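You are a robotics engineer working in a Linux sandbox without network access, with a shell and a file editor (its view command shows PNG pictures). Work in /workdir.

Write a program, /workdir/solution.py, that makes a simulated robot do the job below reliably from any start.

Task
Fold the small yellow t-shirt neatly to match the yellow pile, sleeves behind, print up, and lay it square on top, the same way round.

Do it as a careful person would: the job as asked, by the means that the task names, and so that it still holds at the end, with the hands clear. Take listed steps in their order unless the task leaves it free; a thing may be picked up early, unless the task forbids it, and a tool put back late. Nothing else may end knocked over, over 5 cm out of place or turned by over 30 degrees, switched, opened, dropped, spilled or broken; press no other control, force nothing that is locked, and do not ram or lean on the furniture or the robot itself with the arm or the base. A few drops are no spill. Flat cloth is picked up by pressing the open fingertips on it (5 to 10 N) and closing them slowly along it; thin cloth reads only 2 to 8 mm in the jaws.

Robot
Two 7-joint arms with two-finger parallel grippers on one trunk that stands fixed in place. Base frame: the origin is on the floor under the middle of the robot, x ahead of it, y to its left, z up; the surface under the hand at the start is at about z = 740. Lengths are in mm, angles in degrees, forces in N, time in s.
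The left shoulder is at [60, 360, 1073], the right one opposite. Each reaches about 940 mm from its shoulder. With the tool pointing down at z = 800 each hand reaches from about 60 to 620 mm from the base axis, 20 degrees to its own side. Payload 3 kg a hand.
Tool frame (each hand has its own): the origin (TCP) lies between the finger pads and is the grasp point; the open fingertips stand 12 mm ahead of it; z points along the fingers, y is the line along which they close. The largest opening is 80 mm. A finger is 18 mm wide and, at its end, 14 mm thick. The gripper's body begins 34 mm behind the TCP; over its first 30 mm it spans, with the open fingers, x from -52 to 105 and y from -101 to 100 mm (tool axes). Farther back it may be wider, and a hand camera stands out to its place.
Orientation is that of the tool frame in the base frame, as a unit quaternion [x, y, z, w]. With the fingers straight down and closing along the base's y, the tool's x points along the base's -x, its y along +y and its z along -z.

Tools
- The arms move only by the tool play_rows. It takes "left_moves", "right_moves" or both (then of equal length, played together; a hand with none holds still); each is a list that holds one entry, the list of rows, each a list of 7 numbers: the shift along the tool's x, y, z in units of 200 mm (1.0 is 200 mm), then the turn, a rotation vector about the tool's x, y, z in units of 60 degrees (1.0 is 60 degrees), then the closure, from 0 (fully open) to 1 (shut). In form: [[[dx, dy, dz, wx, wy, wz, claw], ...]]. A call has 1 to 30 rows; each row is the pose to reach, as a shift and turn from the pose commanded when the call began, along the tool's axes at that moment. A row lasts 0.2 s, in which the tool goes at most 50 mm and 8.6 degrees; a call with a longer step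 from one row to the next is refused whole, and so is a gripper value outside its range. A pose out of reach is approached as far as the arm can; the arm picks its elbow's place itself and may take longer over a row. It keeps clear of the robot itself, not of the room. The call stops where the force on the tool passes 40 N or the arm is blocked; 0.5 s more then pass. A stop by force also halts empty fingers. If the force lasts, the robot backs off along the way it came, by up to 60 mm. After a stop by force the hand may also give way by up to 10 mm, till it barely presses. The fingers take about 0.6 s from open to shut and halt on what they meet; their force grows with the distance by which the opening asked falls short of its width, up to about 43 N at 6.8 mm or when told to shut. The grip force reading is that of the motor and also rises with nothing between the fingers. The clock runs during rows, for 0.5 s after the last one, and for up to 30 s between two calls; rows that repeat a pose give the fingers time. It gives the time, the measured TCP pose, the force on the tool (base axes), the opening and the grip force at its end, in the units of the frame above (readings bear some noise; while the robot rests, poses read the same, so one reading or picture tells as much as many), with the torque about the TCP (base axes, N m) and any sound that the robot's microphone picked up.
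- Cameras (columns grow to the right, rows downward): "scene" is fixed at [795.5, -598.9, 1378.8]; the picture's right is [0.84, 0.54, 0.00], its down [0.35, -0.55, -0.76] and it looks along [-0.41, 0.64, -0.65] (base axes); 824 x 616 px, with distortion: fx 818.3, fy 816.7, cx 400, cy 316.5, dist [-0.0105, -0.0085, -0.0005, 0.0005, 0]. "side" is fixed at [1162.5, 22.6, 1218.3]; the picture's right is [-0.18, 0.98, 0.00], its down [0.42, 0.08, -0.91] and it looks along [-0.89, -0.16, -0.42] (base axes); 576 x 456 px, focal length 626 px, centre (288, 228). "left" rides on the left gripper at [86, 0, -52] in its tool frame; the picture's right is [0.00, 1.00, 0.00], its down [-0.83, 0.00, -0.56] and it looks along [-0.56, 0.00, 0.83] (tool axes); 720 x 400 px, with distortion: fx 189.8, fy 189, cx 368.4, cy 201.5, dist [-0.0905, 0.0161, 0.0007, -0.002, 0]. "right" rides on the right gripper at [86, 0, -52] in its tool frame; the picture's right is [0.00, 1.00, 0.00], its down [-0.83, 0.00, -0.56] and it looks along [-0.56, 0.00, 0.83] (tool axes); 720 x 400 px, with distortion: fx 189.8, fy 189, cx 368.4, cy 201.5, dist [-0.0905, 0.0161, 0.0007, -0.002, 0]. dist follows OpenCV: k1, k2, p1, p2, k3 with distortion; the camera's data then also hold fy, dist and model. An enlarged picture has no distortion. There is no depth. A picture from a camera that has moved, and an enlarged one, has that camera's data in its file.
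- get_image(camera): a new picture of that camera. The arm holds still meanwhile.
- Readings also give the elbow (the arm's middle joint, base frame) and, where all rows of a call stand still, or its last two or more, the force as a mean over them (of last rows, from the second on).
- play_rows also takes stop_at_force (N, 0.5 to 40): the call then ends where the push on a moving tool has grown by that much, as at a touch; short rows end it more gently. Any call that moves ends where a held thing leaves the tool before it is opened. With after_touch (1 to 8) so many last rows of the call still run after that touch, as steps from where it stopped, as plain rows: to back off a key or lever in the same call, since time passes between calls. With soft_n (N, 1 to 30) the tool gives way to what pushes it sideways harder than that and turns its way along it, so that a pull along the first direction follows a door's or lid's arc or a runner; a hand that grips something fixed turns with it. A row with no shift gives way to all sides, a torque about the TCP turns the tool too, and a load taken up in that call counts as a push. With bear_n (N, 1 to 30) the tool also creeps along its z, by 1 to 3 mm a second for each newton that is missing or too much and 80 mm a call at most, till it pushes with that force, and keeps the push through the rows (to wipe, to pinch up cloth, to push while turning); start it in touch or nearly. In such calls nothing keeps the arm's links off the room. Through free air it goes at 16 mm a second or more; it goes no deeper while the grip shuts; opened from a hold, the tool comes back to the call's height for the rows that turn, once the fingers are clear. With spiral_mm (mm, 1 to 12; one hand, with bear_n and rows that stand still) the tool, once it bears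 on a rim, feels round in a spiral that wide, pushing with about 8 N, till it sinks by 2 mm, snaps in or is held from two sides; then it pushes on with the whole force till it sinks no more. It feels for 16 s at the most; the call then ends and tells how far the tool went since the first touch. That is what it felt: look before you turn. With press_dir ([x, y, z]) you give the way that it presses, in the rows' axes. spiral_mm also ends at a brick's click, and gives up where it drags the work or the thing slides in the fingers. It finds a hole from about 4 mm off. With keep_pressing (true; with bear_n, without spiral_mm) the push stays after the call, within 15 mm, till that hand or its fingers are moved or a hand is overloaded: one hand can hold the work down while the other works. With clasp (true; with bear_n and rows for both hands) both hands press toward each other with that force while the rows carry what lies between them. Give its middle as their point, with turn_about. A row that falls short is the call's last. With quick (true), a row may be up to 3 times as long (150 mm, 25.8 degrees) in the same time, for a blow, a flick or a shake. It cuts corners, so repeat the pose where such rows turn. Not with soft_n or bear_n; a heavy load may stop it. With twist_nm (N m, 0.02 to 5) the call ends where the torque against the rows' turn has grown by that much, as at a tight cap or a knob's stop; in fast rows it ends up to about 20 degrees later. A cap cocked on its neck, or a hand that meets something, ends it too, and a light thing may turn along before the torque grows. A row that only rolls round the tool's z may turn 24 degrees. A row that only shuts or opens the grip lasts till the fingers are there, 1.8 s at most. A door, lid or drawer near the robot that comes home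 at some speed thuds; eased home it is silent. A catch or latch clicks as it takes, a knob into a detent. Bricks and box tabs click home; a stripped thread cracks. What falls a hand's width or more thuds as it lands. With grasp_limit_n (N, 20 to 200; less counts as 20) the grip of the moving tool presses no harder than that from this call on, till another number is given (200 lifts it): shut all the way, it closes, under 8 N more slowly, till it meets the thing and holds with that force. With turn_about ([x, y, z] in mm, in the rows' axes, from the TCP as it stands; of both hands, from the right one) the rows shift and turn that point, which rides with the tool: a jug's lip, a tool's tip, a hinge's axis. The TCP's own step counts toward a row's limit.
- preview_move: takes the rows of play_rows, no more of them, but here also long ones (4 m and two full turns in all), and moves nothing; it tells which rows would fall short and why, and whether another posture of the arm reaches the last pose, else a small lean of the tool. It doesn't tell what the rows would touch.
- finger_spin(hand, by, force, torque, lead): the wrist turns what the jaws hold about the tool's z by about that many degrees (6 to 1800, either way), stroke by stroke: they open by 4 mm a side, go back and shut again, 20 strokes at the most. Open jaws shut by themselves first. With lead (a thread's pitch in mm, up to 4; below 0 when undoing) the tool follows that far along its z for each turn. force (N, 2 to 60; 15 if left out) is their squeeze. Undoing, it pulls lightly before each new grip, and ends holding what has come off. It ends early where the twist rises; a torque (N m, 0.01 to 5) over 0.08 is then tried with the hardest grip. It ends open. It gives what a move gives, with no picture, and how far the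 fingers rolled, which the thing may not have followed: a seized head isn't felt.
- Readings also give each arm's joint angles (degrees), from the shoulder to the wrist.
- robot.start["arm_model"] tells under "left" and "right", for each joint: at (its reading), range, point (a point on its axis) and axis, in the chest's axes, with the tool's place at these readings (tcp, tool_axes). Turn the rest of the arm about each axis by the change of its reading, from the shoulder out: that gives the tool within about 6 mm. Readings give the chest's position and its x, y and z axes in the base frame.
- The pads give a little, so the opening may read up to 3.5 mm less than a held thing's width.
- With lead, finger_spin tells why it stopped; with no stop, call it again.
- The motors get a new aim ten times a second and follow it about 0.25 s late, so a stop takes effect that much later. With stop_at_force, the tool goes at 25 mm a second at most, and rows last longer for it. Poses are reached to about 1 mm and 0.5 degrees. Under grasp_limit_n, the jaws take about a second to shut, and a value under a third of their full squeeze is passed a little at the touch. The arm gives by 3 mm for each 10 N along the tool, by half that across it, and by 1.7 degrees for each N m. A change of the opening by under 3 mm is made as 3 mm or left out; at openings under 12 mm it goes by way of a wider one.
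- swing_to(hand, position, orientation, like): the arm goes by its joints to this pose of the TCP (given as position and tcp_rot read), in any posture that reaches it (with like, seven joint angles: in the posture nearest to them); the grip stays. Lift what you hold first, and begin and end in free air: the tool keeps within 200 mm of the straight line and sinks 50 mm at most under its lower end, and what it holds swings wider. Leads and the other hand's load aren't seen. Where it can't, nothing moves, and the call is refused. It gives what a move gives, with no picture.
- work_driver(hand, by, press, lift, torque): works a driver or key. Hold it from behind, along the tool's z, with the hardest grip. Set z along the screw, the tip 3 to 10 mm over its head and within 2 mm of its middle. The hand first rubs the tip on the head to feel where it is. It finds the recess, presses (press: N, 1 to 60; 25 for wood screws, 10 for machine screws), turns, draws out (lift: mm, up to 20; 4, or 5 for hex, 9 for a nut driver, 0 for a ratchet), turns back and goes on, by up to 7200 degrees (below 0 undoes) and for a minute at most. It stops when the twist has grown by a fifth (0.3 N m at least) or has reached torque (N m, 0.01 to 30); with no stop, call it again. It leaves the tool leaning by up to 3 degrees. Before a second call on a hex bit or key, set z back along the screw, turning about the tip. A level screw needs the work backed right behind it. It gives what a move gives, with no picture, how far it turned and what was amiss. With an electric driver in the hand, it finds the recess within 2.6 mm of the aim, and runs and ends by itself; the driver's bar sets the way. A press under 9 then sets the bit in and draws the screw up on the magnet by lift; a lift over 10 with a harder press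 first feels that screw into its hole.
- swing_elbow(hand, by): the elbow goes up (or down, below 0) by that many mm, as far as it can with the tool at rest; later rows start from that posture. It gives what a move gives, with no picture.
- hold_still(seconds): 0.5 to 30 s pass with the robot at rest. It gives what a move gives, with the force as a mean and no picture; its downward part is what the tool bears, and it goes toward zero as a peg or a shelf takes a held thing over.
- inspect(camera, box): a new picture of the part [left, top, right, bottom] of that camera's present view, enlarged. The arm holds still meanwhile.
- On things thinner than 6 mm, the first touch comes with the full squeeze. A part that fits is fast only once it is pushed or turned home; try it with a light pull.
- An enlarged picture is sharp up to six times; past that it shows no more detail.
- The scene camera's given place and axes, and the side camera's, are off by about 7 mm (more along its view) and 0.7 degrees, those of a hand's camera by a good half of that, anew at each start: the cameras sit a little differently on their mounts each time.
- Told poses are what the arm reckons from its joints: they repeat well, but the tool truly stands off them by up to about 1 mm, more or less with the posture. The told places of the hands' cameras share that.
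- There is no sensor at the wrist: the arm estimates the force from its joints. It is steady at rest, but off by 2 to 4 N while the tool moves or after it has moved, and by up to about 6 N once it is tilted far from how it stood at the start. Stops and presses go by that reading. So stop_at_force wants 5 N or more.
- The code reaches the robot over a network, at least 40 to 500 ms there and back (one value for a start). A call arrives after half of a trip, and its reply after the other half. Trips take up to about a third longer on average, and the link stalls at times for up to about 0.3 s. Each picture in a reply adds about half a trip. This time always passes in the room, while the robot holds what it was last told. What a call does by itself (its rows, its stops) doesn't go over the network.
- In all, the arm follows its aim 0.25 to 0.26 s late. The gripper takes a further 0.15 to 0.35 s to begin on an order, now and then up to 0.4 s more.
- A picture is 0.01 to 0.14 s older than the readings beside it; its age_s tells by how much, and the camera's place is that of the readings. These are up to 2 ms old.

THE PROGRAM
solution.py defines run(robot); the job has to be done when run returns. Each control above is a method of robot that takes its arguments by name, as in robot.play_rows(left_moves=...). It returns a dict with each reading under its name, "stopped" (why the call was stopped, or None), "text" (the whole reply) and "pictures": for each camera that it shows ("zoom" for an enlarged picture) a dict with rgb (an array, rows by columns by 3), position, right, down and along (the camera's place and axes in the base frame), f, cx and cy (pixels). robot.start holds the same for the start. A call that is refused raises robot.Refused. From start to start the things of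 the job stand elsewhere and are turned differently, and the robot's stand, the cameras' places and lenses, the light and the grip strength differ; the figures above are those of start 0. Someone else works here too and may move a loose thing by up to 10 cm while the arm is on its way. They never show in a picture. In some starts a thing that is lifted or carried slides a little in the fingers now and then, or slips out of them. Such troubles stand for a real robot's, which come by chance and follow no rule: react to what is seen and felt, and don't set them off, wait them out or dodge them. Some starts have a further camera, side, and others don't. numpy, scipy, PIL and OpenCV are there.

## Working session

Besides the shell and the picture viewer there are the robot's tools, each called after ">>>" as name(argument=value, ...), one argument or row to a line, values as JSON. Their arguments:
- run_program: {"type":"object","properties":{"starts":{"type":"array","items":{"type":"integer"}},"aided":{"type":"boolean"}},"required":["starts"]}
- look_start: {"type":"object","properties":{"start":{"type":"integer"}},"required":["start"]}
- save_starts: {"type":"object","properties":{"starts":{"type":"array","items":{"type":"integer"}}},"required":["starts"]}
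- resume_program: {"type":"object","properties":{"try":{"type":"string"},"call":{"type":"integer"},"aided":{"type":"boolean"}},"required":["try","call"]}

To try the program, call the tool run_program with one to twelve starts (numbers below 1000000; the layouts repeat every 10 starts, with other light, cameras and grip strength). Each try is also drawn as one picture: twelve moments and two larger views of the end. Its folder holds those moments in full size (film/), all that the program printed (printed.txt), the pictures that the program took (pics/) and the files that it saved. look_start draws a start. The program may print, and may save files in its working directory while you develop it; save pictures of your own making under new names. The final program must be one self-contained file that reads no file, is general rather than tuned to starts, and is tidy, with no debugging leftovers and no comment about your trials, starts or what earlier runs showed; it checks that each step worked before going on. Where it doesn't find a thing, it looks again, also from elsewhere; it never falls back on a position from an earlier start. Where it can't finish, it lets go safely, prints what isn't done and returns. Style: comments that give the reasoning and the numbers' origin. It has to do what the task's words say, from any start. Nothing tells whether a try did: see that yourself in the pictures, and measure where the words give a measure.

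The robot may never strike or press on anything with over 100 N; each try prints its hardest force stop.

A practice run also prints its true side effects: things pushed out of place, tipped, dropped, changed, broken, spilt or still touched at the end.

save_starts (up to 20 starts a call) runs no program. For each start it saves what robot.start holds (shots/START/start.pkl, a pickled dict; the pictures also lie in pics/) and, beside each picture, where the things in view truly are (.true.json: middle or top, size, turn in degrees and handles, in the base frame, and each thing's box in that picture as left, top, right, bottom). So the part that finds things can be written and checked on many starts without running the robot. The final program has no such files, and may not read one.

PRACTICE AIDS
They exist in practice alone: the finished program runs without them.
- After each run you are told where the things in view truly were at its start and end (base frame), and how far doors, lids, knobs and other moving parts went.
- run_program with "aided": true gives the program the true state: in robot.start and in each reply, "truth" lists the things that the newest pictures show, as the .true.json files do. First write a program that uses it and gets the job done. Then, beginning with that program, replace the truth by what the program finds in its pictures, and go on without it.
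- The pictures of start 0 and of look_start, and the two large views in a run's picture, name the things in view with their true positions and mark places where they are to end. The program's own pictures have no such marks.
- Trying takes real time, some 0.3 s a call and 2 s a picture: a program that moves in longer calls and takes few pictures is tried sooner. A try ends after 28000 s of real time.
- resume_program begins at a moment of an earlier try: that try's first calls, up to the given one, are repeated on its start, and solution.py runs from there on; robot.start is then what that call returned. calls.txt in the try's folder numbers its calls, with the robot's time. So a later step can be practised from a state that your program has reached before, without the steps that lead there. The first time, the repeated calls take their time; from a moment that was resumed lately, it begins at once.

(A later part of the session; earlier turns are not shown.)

>>> run_program(
  starts=[170,171,172,173,174,175,176,177,178,179,181,187],
  aided=true,
)

```text
start 170: the program ran to its end; ended at 399 s after 161 calls; force stops 0; side effects: none; picture: runs/017_start170/film.png
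truly, at the start (base frame, mm): small yellow t-shirt middle [663.0, -218.0, 770.0], its own corners (two of the hem, then the upper outer ends) [[629.0, -236.0, 747.0], [657.0, -236.0, 741.0], [725.0, -300.0, 741.0], [628.0, -120.0, 741.0]], the middle of its top edge [704.0, -190.0, 741.0], 21% lying open; folded yellow t-shirt middle [382.0, -171.0, 771.0], turned -86.0 degrees; folded yellow t-shirt middle [394.0, -165.0, 750.0], turned -88.0 degrees
truly, at the end (base frame, mm): small yellow t-shirt middle [419.0, 190.0, 754.0], its own corners (two of the hem, then the upper outer ends) [[529.0, 133.0, 741.0], [471.0, 365.0, 751.0], [478.0, 367.0, 743.0], [261.0, 15.0, 741.0]], the middle of its top edge [415.0, 172.0, 742.0], 37% lying open; blue primer bottle middle [385.0, 788.0, 777.0], turned -96.0 degrees; white top coat bottle middle [475.0, 788.0, 777.0], turned -86.0 degrees; red color coat bottle middle [430.0, 854.0, 777.0], turned -93.0 degrees; bamboo towel tray middle [380.0, 620.0, 751.0], turned -90.0 degrees; black bottle holder middle [570.0, 752.0, 751.0], turned -90.0 degrees
Starting over: the cloth slipped out of the right hand
Not done: the shirt is not folded and on the pile.

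start 171: the program ran to its end; ended at 276 s after 88 calls; force stops 0; side effects: none; picture: runs/017_start171/film.png
truly, at the start (base frame, mm): small yellow t-shirt middle [699.0, -44.0, 770.0], its own corners (two of the hem, then the upper outer ends) [[665.0, -61.0, 747.0], [692.0, -62.0, 741.0], [760.0, -127.0, 741.0], [666.0, 55.0, 741.0]], the middle of its top edge [740.0, -16.0, 741.0], 21% lying open; folded yellow t-shirt middle [388.0, -41.0, 771.0], turned -93.0 degrees; folded yellow t-shirt middle [398.0, -41.0, 750.0], turned -96.0 degrees; black bottle pump middle [952.0, 29.0, 816.0], turned 0.0 degrees; black bottle pump middle [952.0, -46.0, 816.0], turned 0.0 degrees
truly, at the end (base frame, mm): small yellow t-shirt middle [378.0, -42.0, 798.0], its own corners (two of the hem, then the upper outer ends) [[444.0, -32.0, 794.0], [423.0, -96.0, 793.0], [441.0, 5.0, 811.0], [425.0, -66.0, 786.0]], the middle of its top edge [498.0, -74.0, 783.0], 27% lying open; bamboo towel tray middle [380.0, 720.0, 751.0], turned -90.0 degrees; green cuticle gel bottle middle [295.0, 888.0, 777.0], turned -85.0 degrees; blue primer bottle middle [385.0, 888.0, 777.0], turned -96.0 degrees; white top coat bottle middle [475.0, 888.0, 777.0], turned -86.0 degrees; pink base coat bottle middle [340.0, 954.0, 777.0], turned -87.0 degrees; red color coat bottle middle [430.0, 954.0, 777.0], turned -93.0 degrees; black bottle holder middle [570.0, 852.0, 751.0], turned -90.0 degrees
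The shirt lies folded on the pile.

start 172: the program ran to its end; ended at 279 s after 95 calls; force stops 0; side effects: none; picture: runs/017_start172/film.png
truly, at the start (base frame, mm): small yellow t-shirt middle [692.0, -65.0, 770.0], its own corners (two of the hem, then the upper outer ends) [[654.0, -68.0, 747.0], [679.0, -80.0, 741.0], [716.0, -166.0, 741.0], [700.0, 38.0, 741.0]], the middle of its top edge [741.0, -56.0, 741.0], 21% lying open; black bottle pump middle [952.0, 79.0, 816.0], turned 0.0 degrees; black bottle pump middle [952.0, -71.0, 816.0], turned 0.0 degrees; black bottle pump middle [952.0, 4.0, 816.0], turned 0.0 degrees; folded yellow t-shirt middle [371.0, 6.0, 771.0], turned -95.0 degrees; folded yellow t-shirt middle [381.0, 4.0, 750.0], turned -98.0 degrees
truly, at the end (base frame, mm): small yellow t-shirt middle [355.0, 16.0, 797.0], its own corners (two of the hem, then the upper outer ends) [[457.0, 79.0, 792.0], [416.0, -76.0, 790.0], [398.0, 23.0, 791.0], [386.0, -52.0, 811.0]], the middle of its top edge [458.0, 23.0, 783.0], 27% lying open; bamboo towel tray middle [380.0, 770.0, 751.0], turned -90.0 degrees; blue primer bottle middle [385.0, 938.0, 777.0], turned -96.0 degrees; white top coat bottle middle [475.0, 938.0, 777.0], turned -86.0 degrees; red color coat bottle middle [430.0, 1004.0, 777.0], turned -93.0 degrees; black bottle holder middle [570.0, 902.0, 751.0], turned -90.0 degrees
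The shirt lies folded on the pile.

start 173: the program ran to its end; ended at 421 s after 147 calls; force stops 1, the hardest at 40 N; side effects: none; picture: runs/017_start173/film.png
truly, at the start (base frame, mm): small yellow t-shirt middle [719.0, 203.0, 771.0], its own corners (two of the hem, then the upper outer ends) [[682.0, 193.0, 747.0], [709.0, 186.0, 741.0], [763.0, 110.0, 741.0], [706.0, 306.0, 741.0]], the middle of its top edge [765.0, 222.0, 741.0], 22% lying open; folded yellow t-shirt middle [423.0, 229.0, 771.0], turned -94.0 degrees; folded yellow t-shirt middle [433.0, 228.0, 750.0], turned -97.0 degrees
truly, at the end (base frame, mm): small yellow t-shirt middle [867.0, 288.0, 764.0], its own corners (two of the hem, then the upper outer ends) [[996.0, 361.0, 745.0], [949.0, 399.0, 782.0], [874.0, 363.0, 741.0], [738.0, 239.0, 770.0]], the middle of its top edge [844.0, 148.0, 742.0], 27% lying open
Starting over: the right arm fell short
Starting over: the right arm fell short
Starting over: the arms would meet
Starting over: the right arm fell short

start 174: the program ran to its end; ended at 266 s after 92 calls; force stops 0; side effects: none; picture: runs/017_start174/film.png
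truly, at the start (base frame, mm): small yellow t-shirt middle [662.0, 44.0, 770.0], its own corners (two of the hem, then the upper outer ends) [[624.0, 40.0, 747.0], [650.0, 29.0, 741.0], [691.0, -54.0, 741.0], [665.0, 148.0, 741.0]], the middle of its top edge [710.0, 56.0, 741.0], 21% lying open; folded yellow t-shirt middle [388.0, 2.0, 771.0], turned -94.0 degrees; folded yellow t-shirt middle [398.0, 1.0, 750.0], turned -96.0 degrees
truly, at the end (base frame, mm): small yellow t-shirt middle [382.0, 5.0, 797.0], its own corners (two of the hem, then the upper outer ends) [[464.0, 45.0, 784.0], [472.0, -38.0, 786.0], [413.0, 19.0, 786.0], [450.0, -27.0, 799.0]], the middle of its top edge [496.0, -28.0, 783.0], 28% lying open; bamboo towel tray middle [380.0, 770.0, 751.0], turned -90.0 degrees; green cuticle gel bottle middle [295.0, 938.0, 777.0], turned -85.0 degrees; blue primer bottle middle [385.0, 938.0, 777.0], turned -96.0 degrees; pink base coat bottle middle [340.0, 1004.0, 777.0], turned -87.0 degrees; black bottle holder middle [570.0, 902.0, 751.0], turned -90.0 degrees
The shirt lies folded on the pile.

start 175: the program ran to its end; ended at 390 s after 125 calls; force stops 3, the hardest at 40 N; side effects: none; picture: runs/017_start175/film.png
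truly, at the start (base frame, mm): small yellow t-shirt middle [731.0, -117.0, 770.0], its own corners (two of the hem, then the upper outer ends) [[697.0, -134.0, 747.0], [724.0, -135.0, 741.0], [791.0, -200.0, 741.0], [698.0, -18.0, 741.0]], the middle of its top edge [772.0, -90.0, 741.0], 22% lying open; folded yellow t-shirt middle [430.0, -63.0, 771.0], turned -84.0 degrees; folded yellow t-shirt middle [441.0, -54.0, 750.0], turned -86.0 degrees; black bottle pump middle [1002.0, 29.0, 816.0], turned 0.0 degrees
truly, at the end (base frame, mm): small yellow t-shirt middle [336.0, 263.0, 774.0], its own corners (two of the hem, then the upper outer ends) [[274.0, 216.0, 743.0], [312.0, 236.0, 814.0], [339.0, 326.0, 741.0], [316.0, 286.0, 741.0]], the middle of its top edge [361.0, 188.0, 741.0], 15% lying open; bamboo towel tray middle [430.0, 720.0, 751.0], turned -90.0 degrees; green cuticle gel bottle middle [345.0, 888.0, 777.0], turned -85.0 degrees; blue primer bottle middle [435.0, 888.0, 777.0], turned -96.0 degrees; pink base coat bottle middle [390.0, 954.0, 777.0], turned -87.0 degrees; white top coat bottle middle [525.0, 888.0, 777.0], turned -86.0 degrees
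Starting over: the fingers closed on nothing
Starting over: stopped in row 9 (left hand): the force on the tool passed its limit at 40 N (the readings are from after the stop); the commanded pose is now the measured one
Not done: the shirt is not folded and on the pile.

start 176: the program ran to its end; ended at 394 s after 137 calls; force stops 0; side effects: none; picture: runs/017_start176/film.png
truly, at the start (base frame, mm): small yellow t-shirt middle [721.0, -224.0, 770.0], its own corners (two of the hem, then the upper outer ends) [[689.0, -203.0, 747.0], [702.0, -227.0, 741.0], [679.0, -318.0, 741.0], [790.0, -146.0, 741.0]], the middle of its top edge [765.0, -246.0, 741.0], 22% lying open; folded yellow t-shirt middle [472.0, -56.0, 771.0], turned -139.0 degrees; folded yellow t-shirt middle [478.0, -64.0, 750.0], turned -142.0 degrees
truly, at the end (base frame, mm): small yellow t-shirt middle [696.0, -88.0, 752.0], its own corners (two of the hem, then the upper outer ends) [[768.0, 90.0, 742.0], [573.0, 105.0, 741.0], [519.0, -195.0, 773.0], [866.0, -200.0, 741.0]], the middle of its top edge [681.0, -275.0, 742.0], 73% lying open
Not done: the shirt is not folded and on the pile.

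start 177: the program ran to its end; ended at 207 s after 68 calls; force stops 0; side effects: none; picture: runs/017_start177/film.png
truly, at the start (base frame, mm): small yellow t-shirt middle [659.0, -272.0, 770.0], its own corners (two of the hem, then the upper outer ends) [[629.0, -295.0, 747.0], [656.0, -291.0, 741.0], [735.0, -342.0, 741.0], [609.0, -181.0, 741.0]], the middle of its top edge [695.0, -237.0, 741.0], 21% lying open; folded yellow t-shirt middle [375.0, -236.0, 771.0], turned -91.0 degrees; folded yellow t-shirt middle [385.0, -234.0, 750.0], turned -93.0 degrees
truly, at the end (base frame, mm): small yellow t-shirt middle [360.0, -236.0, 797.0], its own corners (two of the hem, then the upper outer ends) [[458.0, -177.0, 802.0], [441.0, -292.0, 810.0], [398.0, -188.0, 801.0], [404.0, -265.0, 804.0]], the middle of its top edge [455.0, -250.0, 792.0], 25% lying open; white top coat bottle middle [475.0, 688.0, 777.0], turned -86.0 degrees; bamboo towel tray middle [380.0, 520.0, 751.0], turned -90.0 degrees; black bottle holder middle [570.0, 652.0, 751.0], turned -90.0 degrees
The shirt lies folded on the pile.

start 178: the program ran to its end; ended at 391 s after 149 calls; force stops 0; side effects: none; picture: runs/017_start178/film.png
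truly, at the start (base frame, mm): small yellow t-shirt middle [678.0, 50.0, 770.0], its own corners (two of the hem, then the upper outer ends) [[640.0, 47.0, 747.0], [665.0, 35.0, 741.0], [702.0, -50.0, 741.0], [685.0, 153.0, 741.0]], the middle of its top edge [727.0, 59.0, 741.0], 21% lying open; folded yellow t-shirt middle [359.0, 22.0, 771.0], turned -87.0 degrees; black bottle pump middle [952.0, 129.0, 816.0], turned 0.0 degrees; folded yellow t-shirt middle [369.0, 27.0, 750.0], turned -90.0 degrees; black bottle pump middle [952.0, 54.0, 816.0], turned 0.0 degrees
truly, at the end (base frame, mm): small yellow t-shirt middle [501.0, 149.0, 749.0], its own corners (two of the hem, then the upper outer ends) [[621.0, 202.0, 742.0], [373.0, 300.0, 742.0], [525.0, 347.0, 748.0], [535.0, -115.0, 748.0]], the middle of its top edge [628.0, 120.0, 742.0], 50% lying open; bamboo towel tray middle [380.0, 820.0, 751.0], turned -90.0 degrees; blue primer bottle middle [385.0, 988.0, 777.0], turned -96.0 degrees; white top coat bottle middle [475.0, 988.0, 777.0], turned -86.0 degrees
Starting over: the right arm fell short
Not done: the shirt is not folded and on the pile.

start 179: the program ran to its end; ended at 390 s after 169 calls; force stops 0; side effects: none; picture: runs/017_start179/film.png
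truly, at the start (base frame, mm): small yellow t-shirt middle [644.0, -107.0, 771.0], its own corners (two of the hem, then the upper outer ends) [[610.0, -124.0, 747.0], [637.0, -125.0, 741.0], [705.0, -190.0, 741.0], [611.0, -8.0, 741.0]], the middle of its top edge [685.0, -79.0, 741.0], 21% lying open; folded yellow t-shirt middle [383.0, -195.0, 771.0], turned -87.0 degrees; folded yellow t-shirt middle [394.0, -189.0, 750.0], turned -90.0 degrees; black bottle pump middle [952.0, -71.0, 816.0], turned 0.0 degrees
truly, at the end (base frame, mm): small yellow t-shirt middle [423.0, -227.0, 798.0], its own corners (two of the hem, then the upper outer ends) [[391.0, -250.0, 843.0], [308.0, -194.0, 794.0], [537.0, -250.0, 741.0], [452.0, -183.0, 797.0]], the middle of its top edge [511.0, -271.0, 752.0], 21% lying open; green cuticle gel bottle middle [295.0, 788.0, 777.0], turned -85.0 degrees; blue primer bottle middle [385.0, 788.0, 777.0], turned -96.0 degrees; pink base coat bottle middle [340.0, 854.0, 777.0], turned -87.0 degrees; white top coat bottle middle [475.0, 788.0, 777.0], turned -86.0 degrees; red color coat bottle middle [430.0, 854.0, 777.0], turned -93.0 degrees; bamboo towel tray middle [380.0, 620.0, 751.0], turned -90.0 degrees; black bottle holder middle [570.0, 752.0, 751.0], turned -90.0 degrees
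Starting over: the right arm fell short
Starting over: the shirt is not where it was expected
Starting over: the shirt is not where it was expected
Starting over: the shirt is not where it was expected
Starting over: the shirt is not where it was expected
Starting over: the shirt is not where it was expected
Starting over: the shirt is not where it was expected
Starting over: the shirt is not where it was expected
Starting over: the shirt is not where it was expected
Starting over: the shirt is not where it was expected
Starting over: the shirt is not where it was expected
Starting over: the shirt is not where it was expected
Not done: the shirt is not folded and on the pile.

start 181: the program ran to its end; ended at 291 s after 105 calls; force stops 0; side effects: none; picture: runs/017_start181/film.png
truly, at the start (base frame, mm): small yellow t-shirt middle [699.0, -44.0, 770.0], its own corners (two of the hem, then the upper outer ends) [[665.0, -61.0, 747.0], [692.0, -62.0, 741.0], [760.0, -127.0, 741.0], [666.0, 55.0, 741.0]], the middle of its top edge [740.0, -16.0, 741.0], 21% lying open; folded yellow t-shirt middle [388.0, -41.0, 771.0], turned -93.0 degrees; folded yellow t-shirt middle [398.0, -41.0, 750.0], turned -96.0 degrees
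truly, at the end (base frame, mm): small yellow t-shirt middle [384.0, -36.0, 798.0], its own corners (two of the hem, then the upper outer ends) [[460.0, -23.0, 783.0], [446.0, -94.0, 783.0], [448.0, 8.0, 803.0], [441.0, -84.0, 788.0]], the middle of its top edge [499.0, -34.0, 784.0], 27% lying open; bamboo towel tray middle [380.0, 720.0, 751.0], turned -90.0 degrees; white top coat bottle middle [475.0, 888.0, 777.0], turned -86.0 degrees; black bottle holder middle [570.0, 852.0, 751.0], turned -90.0 degrees
The shirt lies folded on the pile.

start 187: the program ran to its end; ended at 388 s after 179 calls; force stops 0; side effects: none; picture: runs/017_start187/film.png
truly, at the start (base frame, mm): small yellow t-shirt middle [659.0, -272.0, 770.0], its own corners (two of the hem, then the upper outer ends) [[629.0, -295.0, 747.0], [656.0, -291.0, 741.0], [734.0, -342.0, 741.0], [609.0, -181.0, 741.0]], the middle of its top edge [695.0, -237.0, 741.0], 21% lying open; folded yellow t-shirt middle [375.0, -236.0, 771.0], turned -91.0 degrees; folded yellow t-shirt middle [385.0, -234.0, 750.0], turned -93.0 degrees
truly, at the end (base frame, mm): small yellow t-shirt middle [434.0, -263.0, 796.0], its own corners (two of the hem, then the upper outer ends) [[361.0, -269.0, 812.0], [347.0, -319.0, 783.0], [523.0, -275.0, 745.0], [458.0, -256.0, 806.0]], the middle of its top edge [489.0, -337.0, 742.0], 22% lying open; blue primer bottle middle [385.0, 688.0, 777.0], turned -96.0 degrees; red color coat bottle middle [430.0, 754.0, 777.0], turned -93.0 degrees; white top coat bottle middle [475.0, 688.0, 777.0], turned -86.0 degrees; bamboo towel tray middle [380.0, 520.0, 751.0], turned -90.0 degrees; black bottle holder middle [570.0, 652.0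, 751.0], turned -90.0 degrees
Starting over: the right arm fell short
Starting over: the shirt is not where it was expected
Starting over: the shirt is not where it was expected
Starting over: the shirt is not where it was expected
Starting over: the shirt is not where it was expected
Starting over: the shirt is not where it was expected
Starting over: the shirt is not where it was expected
Starting over: the shirt is not where it was expected
Starting over: the shirt is not where it was expected
Starting over: the shirt is not where it was expected
Starting over: the shirt is not where it was expected
Starting over: the shirt is not where it was expected
Starting over: the shirt is not where it was expected
Starting over: the shirt is not where it was expected
Not done: the shirt is not folded and on the pile.
```

```bash
cd /workdir; for s in 170 171 172 173 174 175 176 177 178 179 181 187; do echo "== $s $(grep CWD runs/017_start$s/log.txt | awk '{print $3,$5}')"; awk '/^  t=/{t=$1} /^(lay|MISHAP|REDO|EMPTY|WEDGED|corner)/{printf "%s %s %s %s; ", t,$1,$2,($1=="lay"?$3:"")} /^TAIL/{printf "T%d ",$3} /^STRIP/{sub(/.*excess/,""); printf "STRIP %s; ",$0} /^END/{printf "%s; ",$0}' runs/017_start$s/log.txt | sed 's/t=//g'; echo; done
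```

```text
== 170 170 True
T213 T436 62.3 lay ends 2.04; 91.2 lay side 2.46; 137.2 lay side 2.46; 160.7 corner left ; T400 190.3 lay ends 2.19; 233.7 lay side 2.46; 258.1 corner left ; T374 290.4 MISHAP the ; 304.5 corner left ; T315 T406 358.3 lay ends 2.07; 384.6 corner left ; 
== 171 171 False
T296 T453 57.8 lay ends 5.52; 95.4 lay side 3.44; 132.6 lay side 3.44; 169.3 lay side 4.43; 197.9 lay drape 2.15; STRIP  [-11.  -8.  -8.  -7. -13.  -9.] flaws [-0.4  0.6  0.6  0.3  0.1]; END [-116.   110.8] [-83.  100.4] size 227.0 183.0 band (20+20j) flaws [0.3 0.4 0.3 0.  0.5 0.6 0.4] top 821.0; 
== 172 172 True
T267 T415 66.4 lay ends 5.37; 105.2 lay hem 4.08; 145.9 lay drape 4.16; STRIP  [-22. -18. -10.  -3.   1.   7.] flaws [0.4 1.2 0.8 0.2 0.4]; 164.2 REDO 1 ; 179.6 lay drape 4.16; STRIP  [-12. -10.  -6.  -0.   4.  31.] flaws [1.7 0.7 0.5 0.3 0. ]; 198.0 REDO 0 ; 211.1 lay drape 2.51; STRIP  [-0.  2.  7. 15. 17. 24.] flaws [1.3 0.  1.3 0.2 0.4]; END [-98.8 111.5] [-105.6   90.6] size 210.0 196.0 band (23-22j) flaws [0.6 0.7 0.6 0.7 0.4 0.8 0. ] top 818.0; 
== 173 173 True
T249 T423 63.6 lay ends 13.32; 97.3 lay hem 10.07; 103.2 MISHAP the ; 113.0 MISHAP the ; 138.0 corner left ; T320 T379 T346 228.0 MISHAP the ; T312 T343 T340 T404 317.7 lay ends 13.13; 334.2 corner left ; T408 363.7 lay ends 13.08; 403.3 lay hem 11.09; 409.2 MISHAP the ; 
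== 174 174 False
T234 T409 56.5 lay ends 6.57; 90.9 lay hem 3.95; 126.5 lay side 5.63; 169.9 lay side 3.37; 200.6 lay drape 2.56; STRIP  [-11.  -6.  -4.   1.   4.   5.] flaws [0.3 0.6 0.7 0.  0.6]; END [-116.5  108.2] [-95.8  94.5] size 225.0 190.0 band (18+9j) flaws [0.3 0.2 0.2 0.4 0.4 0.5 0.4] top 820.0; 
== 175 175 True
T252 T430 70.1 lay ends 6.81; 102.6 lay side 3.48; 151.8 WEDGED  ; 154.0 EMPTY {'right': ; 159.2 WEDGED  ; 161.5 EMPTY {'right': ; 161.5 MISHAP the ; T364 T404 211.3 lay ends 7.58; 229.4 corner right ; T415 265.3 lay ends 7.63; 283.7 corner left ; T453 320.2 lay ends 6.54; 357.9 lay side 4.64; 366.6 MISHAP stopped ; 
== 176 176 True
T263 T402 52.4 lay ends 12.71; 71.7 corner right ; T418 99.3 lay ends 11.69; 114.7 corner right ; T335 T412 163.4 lay ends 12.08; 196.6 lay side 9.85; 217.0 corner left ; T444 249.9 lay ends 10.44; 276.6 lay side 6.3; 299.7 corner left ; T419 338.2 lay ends 11.65; 369.0 lay side 9.85; 
== 177 177 False
T235 T397 69.6 lay ends 1.02; 106.4 lay hem 1.07; 146.3 lay drape 0.57; STRIP  [-0. -3. -5. -1.  2.  8.] flaws [0.4 0.3 0.5 0.2 0.8]; END [-97.3 115.6] [-90.5  95.7] size 213.0 186.0 band (28+8j) flaws [0.7 0.2 0.5 0.2 0.4 0.3 0.7] top 821.0; 
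== 178 178 True
T241 T446 50.5 lay ends 7.84; 82.9 lay hem 4.12; 105.2 corner left ; T362 T376 T396 179.0 lay ends 6.65; 201.2 corner left ; T455 230.9 lay ends 7.88; 263.6 lay side 2.03; 270.4 MISHAP the ; 297.5 corner left ; T302 T425 349.7 lay ends 6.81; 373.6 corner left ; 
== 179 179 True
T230 T384 T386 T434 115.0 lay ends 1.48; 146.7 lay side 1.96; 155.6 MISHAP the ; 188.6 MISHAP the ; 209.8 MISHAP the ; 227.9 MISHAP the ; 244.9 MISHAP the ; 263.0 MISHAP the ; 281.2 MISHAP the ; 299.9 MISHAP the ; 317.2 MISHAP the ; 334.9 MISHAP the ; 354.4 MISHAP the ; 371.9 MISHAP the ; 
== 181 181 True
T248 T407 61.8 lay ends 6.47; 78.0 corner left ; T431 111.7 lay ends 6.05; 145.5 lay side 3.99; 184.7 lay side 3.99; 225.6 lay drape 2.33; STRIP  [  3.  -9. -16. -15.  -7.  -3.] flaws [0.2 0.9 0.4 0.1 0.2]; END [-111.7  104.2] [-99.7  84.4] size 216.0 184.0 band (14-9j) flaws [0.3 0.4 0.3 0.1 0.8 0.1 0.6] top 824.0; 
== 187 187 True
T233 T393 69.1 lay ends 1.2; 105.7 lay side 2.68; 141.9 lay side 2.91; 150.0 MISHAP the ; 177.2 MISHAP the ; 196.8 MISHAP the ; 214.1 MISHAP the ; 229.9 MISHAP the ; 246.4 MISHAP the ; 264.4 MISHAP the ; 281.4 MISHAP the ; 298.1 MISHAP the ; 315.8 MISHAP the ; 333.2 MISHAP the ; 350.5 MISHAP the ; 366.6 MISHAP the ; 383.5 MISHAP the ; 
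```

```bash
cd /workdir; cat dev/pick.py dev/pairs.py; python3 dev/pick.py 017 4 390 "_end"
```

```text
import sys,glob,os,re,cv2,numpy as np
# usage: pick.py RUN cols size pattern [prev-pattern]
run,cols,size,pat=sys.argv[1],int(sys.argv[2]),int(sys.argv[3]),sys.argv[4]; prev=sys.argv[5] if len(sys.argv)>5 else ''
T=[]
for d in sorted(glob.glob(f'/workdir/runs/{run}*')):
    F=sorted(glob.glob(d+'/v*.jpg'))
    for i,f in enumerate(F):
        if re.search(pat,os.path.basename(f)) and re.search(prev,os.path.basename(F[i-1])):
            im=cv2.imread(f); im=cv2.resize(im,(size,int(size*im.shape[0]/im.shape[1])),interpolation=cv2.INTER_AREA); im=np.pad(im,((0,size-im.shape[0]),(0,0),(0,0)))
            cv2.putText(im,d.split('start')[1]+' '+os.path.basename(f)[1:-4],(3,14),0,.5,(0,0,255),2); T.append(im)
T+=[np.zeros_like(T[0])]*(-len(T)%cols)
cv2.imwrite('/workdir/w/m.png',np.vstack([np.hstack(T[i:i+cols]) for i in range(0,len(T),cols)])); print(len(T))
import sys,glob,os,re,cv2,numpy as np
# usage: pairs.py RUN cols size pattern : each match with the picture after it
run,cols,size,pat=sys.argv[1],int(sys.argv[2]),int(sys.argv[3]),sys.argv[4]; lo,hi=(int(sys.argv[5]),int(sys.argv[6])) if len(sys.argv)>5 else (0,99)
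T=[]
for d in sorted(glob.glob(f'/workdir/runs/{run}*')):
    F=sorted(glob.glob(d+'/v*.jpg'))
    for i,f in enumerate(F[:-1]):
        if re.search(pat,os.path.basename(f)) and not re.search('scene',F[i-1]):
            for g in F[i:i+2]:
                im=cv2.imread(g); k=im.shape[0]//12; im=cv2.resize(im[k:-k,k:-k] if 0 else im,(size,size),interpolation=cv2.INTER_AREA)
                cv2.putText(im,d.split('start')[1]+' '+os.path.basename(g)[1:-4],(3,14),0,.5,(0,0,255),2); T.append(im)
print(len(T)//2); T=T[2*lo:2*hi]
T+=[np.zeros_like(T[0])]*(-len(T)%cols)
cv2.imwrite('/workdir/w/m.png',np.vstack([np.hstack(T[i:i+cols]) for i in range(0,len(T),cols)]))
8
```

View /workdir/w/m.png

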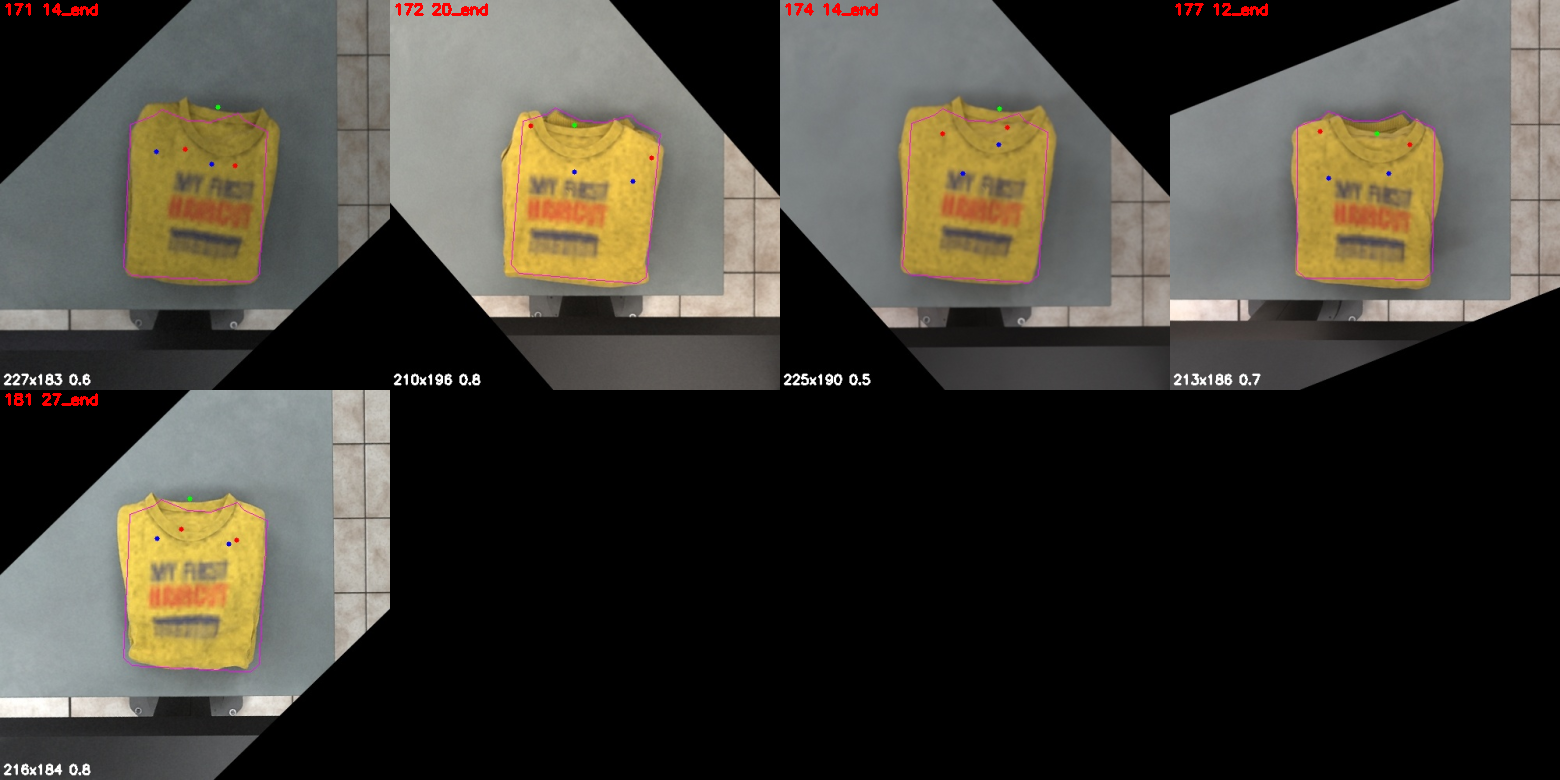

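```bash
cd /workdir; for s in 173 178 179 187 175; do echo "== $s"; grep -B7 -m2 MISHAP runs/017_start$s/log.txt | grep -v truth | cut -c1-330; done
```

```text
== 173
  t=97.3 (1 rows) L [784. 316. 768.] y-101 w4.6 F[-2, 0, 0] j3 24 e72 R [748.  40. 768.] y79 w3.5 F[0, 2, -1] j3 11 e-26
lay hem 10.07 left (492+490j) -124.0 -1 start v -415.0 end 0.0
  t=100.8 (14 rows) L [ 911.  368. 1185.] y-127 w4.6 F[-1, 1, -2] j3 28 e28 R [ 763.  145. 1184.] y53 w3.5 F[2, 1, -2] j3 4 e-5
  t=103.2 shake None [4.6, 3.5]
   MISS left 17.74 [ 911. +369.j  445.   +0.j -127.4  +0.j    0.   +0.j    0.   +0.j]
   MISS right 40.57 [761.1+146.8j 445.   +0.j   52.6  +0.j    0.   +0.j    0.   +0.j ]
   TEXT ['left hand out of reach, approached as far as the arm can: row 2 (row 2: the arm is stretched; short by 42.0 mm and 0.0 degrees)', 'right hand out of reach, approached as far as the arm can: row 2 (row 2: the arm is stretched; short by 22.0 mm and 0.0 degrees)', "left joints allow a turn about the tool's z of: [80.0, -2
MISHAP the right arm fell short
--
   TEXT ["left joints allow a turn about the tool's z of: [110.0, -270.0]", 'stops so far: 1, the hardest at 40 N', 'stopped in row 9 (right hand): the force on the tool passed its limit at 40 N (the readings are from after the stop); the commanded pose is now the measured one']
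trail right 2.24 (300+58j) -178.0
  t=107.2 (1 rows) L [925. 344. 890.] y-128 w69.9 F[-1, 1, 1] j3 18 e42
  t=110.8 swing left [317.9, 728.6, 1070.0] [-55.2, -16.7, 0.2, 137.0, 0.0, 59.5, -0.3] None
  t=113.0 (7 rows) L [ 318.  728. 1070.] y55 w69.9 F[-1, 3, 1] j3 0 e-1 R [ 703.  177. 1274.] y72 w3.0 F[1, 0, -2] j3 10 e-9
   MISS right 27.44 [700.7+167.6j 560.   +0.j   72.2  +0.j    0.   +0.j    0.   +0.j ]
   TEXT ["left joints allow a turn about the tool's z of: [250.0, -120.0]", "right joints allow a turn about the tool's z of: [160.0, -190.0]", 'stops so far: 1, the hardest at 40 N']
MISHAP the right arm fell short
== 178
  t=263.6 (1 rows) L [420. 234. 769.] y-52 w3.7 F[1, 1, 0] j3 7 e-21 R [657.  71. 769.] y128 w5.7 F[1, 0, -1] j3 2 e-13
lay side 2.03 left (534+352j) -108.0 -1.0 start v -275.0 end 186.0
  t=268.1 (18 rows) L [ 834.  378. 1260.] y-126 w3.7 F[2, 0, 0] j3 -31 e-29 R [ 743.  102. 1159.] y54 w5.5 F[2, 0, -1] j3 -11 e11
  t=270.4 shake None [3.7, 5.5]
   MISS left 18.18 [ 832. +379.2j  521.   +0.j  -125.7  +0.j     0.   +0.j     0.   +0.j ]
   MISS right 25.85 [742.1+102.5j 419.   +0.j   54.3  +0.j    0.   +0.j    0.   +0.j ]
   TEXT ['left hand out of reach, approached as far as the arm can: row 2 (row 2: the arm is stretched; short by 43.0 mm and 0.0 degrees)', 'right hand out of reach, approached as far as the arm can: row 2 (row 2: the arm is stretched; short by 35.0 mm and 0.0 degrees)', "left joints allow a turn about the tool's z of: [80.0, -2
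MISHAP the right arm fell short
== 179
  t=146.7 (1 rows) L [506.  62. 770.] y-59 w3.4 F[0, 4, 0] j3 11 e38 R [ 721. -139.  769.] y-52 w4.5 F[2, 1, 0] j3 -6 e9
lay side 1.96 left (540+100j) 180.0 -1.0 start v -275.0 end 186.0
  t=153.0 (28 rows) L [ 658. -175. 1261.] y-196 w3.4 F[0, 2, 0] j3 32 e30 R [ 369. -177. 1161.] y-189 w4.5 F[2, 0, 0] j3 -10 e-42
  t=155.6 shake None [3.4, 4.5]
   MISS left 24.65 [ 658. -175.j  521.   +0.j -196.2  +0.j    0.   +0.j    0.   +0.j]
   MISS right 62.02 [ 367. -175.j  419.   +0.j -188.7  +0.j    0.   +0.j    0.   +0.j]
   TEXT ['left hand out of reach, approached as far as the arm can: row 2 (row 2: the arm is stretched; short by 35.0 mm and 0.0 degrees)', "left joints allow a turn about the tool's z of: [60.0, -270.0]", "right joints allow a turn about the tool's z of: [80.0, -360.0]"]
MISHAP the right arm fell short
--
  t=176.4 (10 rows) L [ 547.  373. 1184.] y1 w77.8 F[0, 3, 1] j3 25 e-5 R [ 320. -728. 1071.] y-55 w70.0 F[0, 1, -1] j3 -9 e-16
  t=179.4 swing right [538.8, -97.7, 1184.8] [25.5, 8.9, 3.7, 87.9, -0.7, 100.0, 0.3] None
  t=181.5 (1 rows) L [ 547.  372. 1184.] y1 w77.8 F[0, 3, 0] j3 25 e-5 R [ 539.  -98. 1186.] y29 w80.1 F[1, 0, 0] j3 4 e-3
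  t=183.4 (4 rows) R [ 675. -159. 1211.] y18 w80.1 F[0, 1, 0] j3 -1 e1 L [ 704.  369. 1203.] y1 w77.8 F[0, 2, 1] j3 30 e31
survey [ inf 16.5 60.9 73.8]
  t=188.6 (12 rows) L [ 320.  728. 1070.] y55 w77.8 F[0, 1, 2] j3 1 e-2 R [ 439. -162. 1186.] y28 w80.1 F[2, 0, 0] j3 0 e1
MISHAP the shirt is not where it was expected
== 187
  t=141.9 (1 rows) L [391. -88. 769.] y-63 w2.1 F[2, -1, -2] j3 9 e37 R [ 590. -280.  769.] y117 w3.6 F[1, 0, 1] j3 29 e-101
lay side 2.91 left (540+82j) -176.0 -1.0 start v -275.0 end 136.0
  t=147.8 (26 rows) L [ 677. -184. 1260.] y-195 w2.1 F[2, 0, -2] j3 29 e28 R [ 385. -205. 1158.] y-15 w3.6 F[1, 0, -1] j3 40 e203
  t=150.0 shake None [2.1, 3.6]
   MISS left 20.27 [ 676.9-184.1j  521.   +0.j  -195.1  +0.j     0.   +0.j     0.   +0.j ]
   MISS right 60.24 [386.6-204.4j 419.   +0.j  -15.1  +0.j    0.   +0.j    0.   +0.j ]
   TEXT ['left hand out of reach, approached as far as the arm can: row 2 (row 2: the arm is stretched; short by 39.0 mm and 0.0 degrees)', "left joints allow a turn about the tool's z of: [60.0, -270.0]", "right joints allow a turn about the tool's z of: [140.0, -300.0]"]
MISHAP the right arm fell short
--
  t=163.9 swing left [317.9, 728.8, 1069.6] [-55.2, -16.6, 0.1, 136.9, 0.0, 59.6, 0.0] None
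  t=166.7 (11 rows) L [ 318.  729. 1071.] y55 w70.1 F[0, -1, -2] j3 0 e0 R [ 318. -729. 1070.] y-55 w70.1 F[1, 1, 2] j3 -32 e-58
  t=171.7 (19 rows) L [ 547.  372. 1186.] y1 w80.0 F[0, 0, -1] j3 25 e-5 R [ 539.  -98. 1185.] y29 w80.0 F[0, -2, 2] j3 12 e-8
  t=173.3 (4 rows) R [ 676. -159. 1212.] y18 w80.0 F[0, -1, 2] j3 7 e-7 L [ 704.  369. 1206.] y1 w80.0 F[1, -1, 0] j3 30 e32
survey [73.   inf 55.9  inf]
  t=177.2 (12 rows) L [ 318.  729. 1070.] y55 w80.0 F[2, 0, 0] j3 1 e-1 R [ 443. -207. 1185.] y22 w80.0 F[1, -2, -1] j3 8 e13
MISHAP the shirt is not where it was expected
== 175
  t=157.4 (13 rows) R [465.  59. 753.] y78 w48.2 F[1, 1, 0] j3 0 e-1
  t=159.2 (2 rows) R [465.  59. 753.] y78 w0.0 F[2, 1, 1] j3 0 e-1
   TEXT ["right joints allow a turn about the tool's z of: [190.0, -210.0]", 'stops so far: 2, the hardest at 40 N', 'stopped in row 2 (right hand): the force on the tool passed its limit at 40 N (the readings are from after the stop); the commanded pose is now the measured one']
WEDGED
  t=160.5 (2 rows) R [465.  59. 756.] y78 w0.0 F[1, 0, 0] j3 0 e-1
  t=161.5 (1 rows) R [465.  59. 767.] y78 w0.0 F[0, 0, 0] j3 0 e-1
EMPTY {'right': (np.complex128(465.3757235348059+59.04811877864381j), np.float64(77.56166234054368), np.complex128(0.21538878842528686+0.976528376352007j))}
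MISHAP the fingers closed on nothing
--
lay side 4.64 left (666+214j) -126.0 1.0 start v -275.0 end 136.0
  t=363.1 (22 rows) L [ 514.  471. 1261.] y-144 w4.0 F[-1, -1, 0] j3 -53 e143 R [ 345.  239. 1160.] y36 w3.6 F[1, 0, 1] j3 8 e-9
   MISS right 4.19 [341.8+235.7j 419.   +0.j   36.2  +0.j    0.   +0.j    0.   +0.j ]
  t=366.6 shake stopped in row 9 (left hand): the force on the tool passed its limit at 40 N (the readings are from after the stop); the commanded pose is now the measured one [4.0, 3.6]
   MISS left 5.43 [ 512.9+471.1j  521.   +0.j  -143.8  +0.j     0.   +0.j     0.   +0.j ]
   MISS right 13.16 [344.6+238.7j 419.9  +0.j   36.1  +0.j   -0.1  -0.1j   0.   +0.j ]
   TEXT ["left joints allow a turn about the tool's z of: [100.0, -270.0]", "right joints allow a turn about the tool's z of: [90.0, -250.0]", 'stops so far: 3, the hardest at 40 N', 'stopped in row 9 (left hand): the force on the tool passed its limit at 40 N (the readings are from after the stop); the commanded pose is now the
MISHAP stopped in row 9 (left hand): the force on the tool passed its limit at 40 N (the readings are from after the stop); the commanded pose is now the measured one
```

```bash
cd /workdir; cat > dev/shk.py <<'EOF'
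import glob,os,cv2,numpy as np,sys,re
rows=[]
for d in sorted(glob.glob('/workdir/runs/017*')):
    F=sorted(glob.glob(d+'/v*.jpg')); N=[os.path.basename(f)[4:-4] for f in F]
    i=0
    while i<len(F):
        if N[i]=='scene':
            j=i
            while j<len(F) and N[j] in('scene','side') and not (N[j]=='side' and cv2.imread(F[j]).shape[0]==cv2.imread(F[j]).shape[1]): j+=1
            S=[F[k] for k in range(i,j) if N[k]=='side'] ; C=[F[k] for k in range(i,j) if N[k]=='scene']
            if len(C)==3:
                use=S if len(S)==3 else C
                ims=[cv2.resize(cv2.imread(f),(260,200),interpolation=cv2.INTER_AREA) for f in use]
                cv2.putText(ims[0],d[-3:]+' '+os.path.basename(F[i])[:3],(3,14),0,.5,(0,0,255),2); rows.append(np.hstack(ims))
            i=j
        else: i+=1
rows+=[np.zeros_like(rows[0])]*(len(rows)%2)
cv2.imwrite('/workdir/w/m.png',np.vstack([np.hstack(rows[i:i+2]) for i in range(0,len(rows),2)])); print(len(rows))
EOF
python3 dev/shk.py
```

```text
12
```

View /workdir/w/m.png

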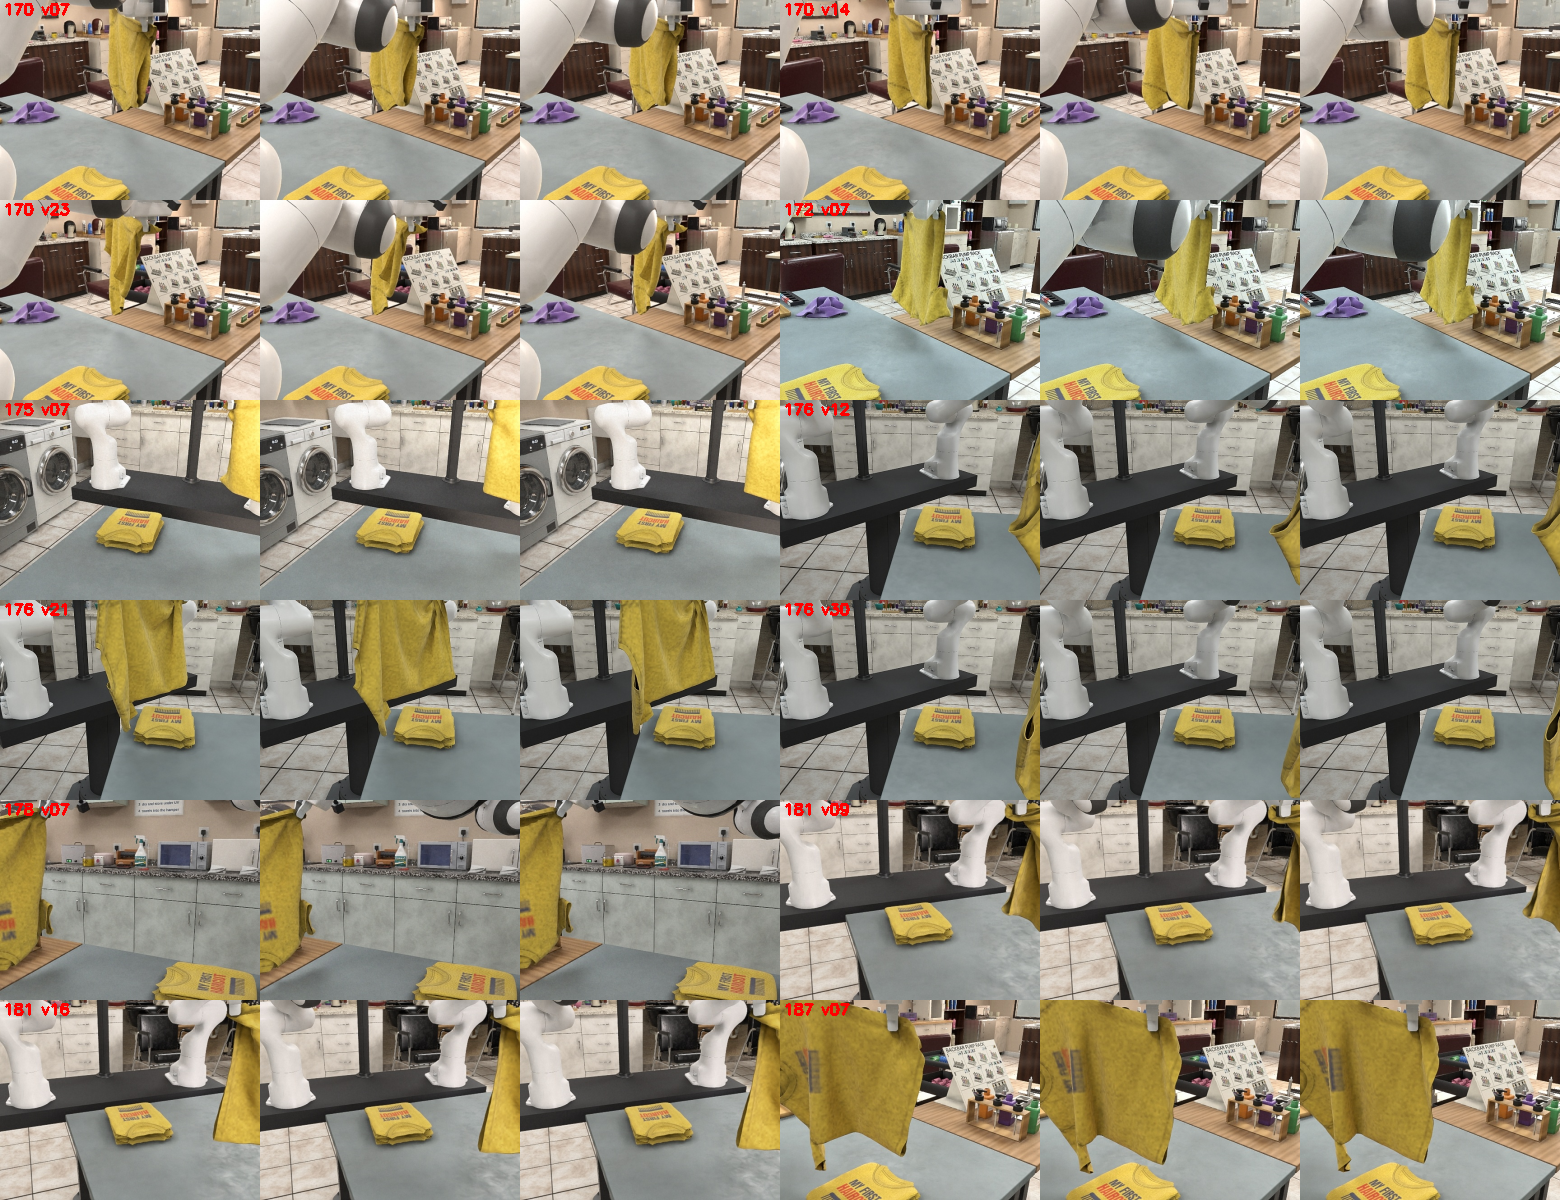

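```bash
cd /workdir; cat > dev/seq.py <<'EOF'
import sys,glob,os,re,cv2,numpy as np
# usage: seq.py RUN size cols starts... : the overview pictures of each start in order
run,size,cols=sys.argv[1],int(sys.argv[2]),int(sys.argv[3]); T=[]
for s in sys.argv[4:]:
    for f in sorted(glob.glob(f'/workdir/runs/{run}_start{s}/v*.jpg'),key=lambda f:int(re.findall(r'/v(\d+)_',f)[0])):
        n=os.path.basename(f)[1:-4]; im=cv2.imread(f)
        if im.shape[0]!=im.shape[1] or not re.search(os.environ.get('P','side|hem|corner|crease|lost|moved'),n): continue
        k=im.shape[0]//16; im=cv2.resize(im[k:-k,k:-k],(size,size),interpolation=cv2.INTER_AREA) if os.environ.get('C') else cv2.resize(im,(size,size),interpolation=cv2.INTER_AREA)
        cv2.putText(im,s+' '+n,(3,14),0,.5,(0,0,255),2); T.append(im)
T+=[np.zeros_like(T[0])]*(-len(T)%cols)
cv2.imwrite('/workdir/w/m.png',np.vstack([np.hstack(T[i:i+cols]) for i in range(0,len(T),cols)])); print(len(T))
EOF
python3 dev/seq.py 017 390 4 170 171 174
```

```text
16
```

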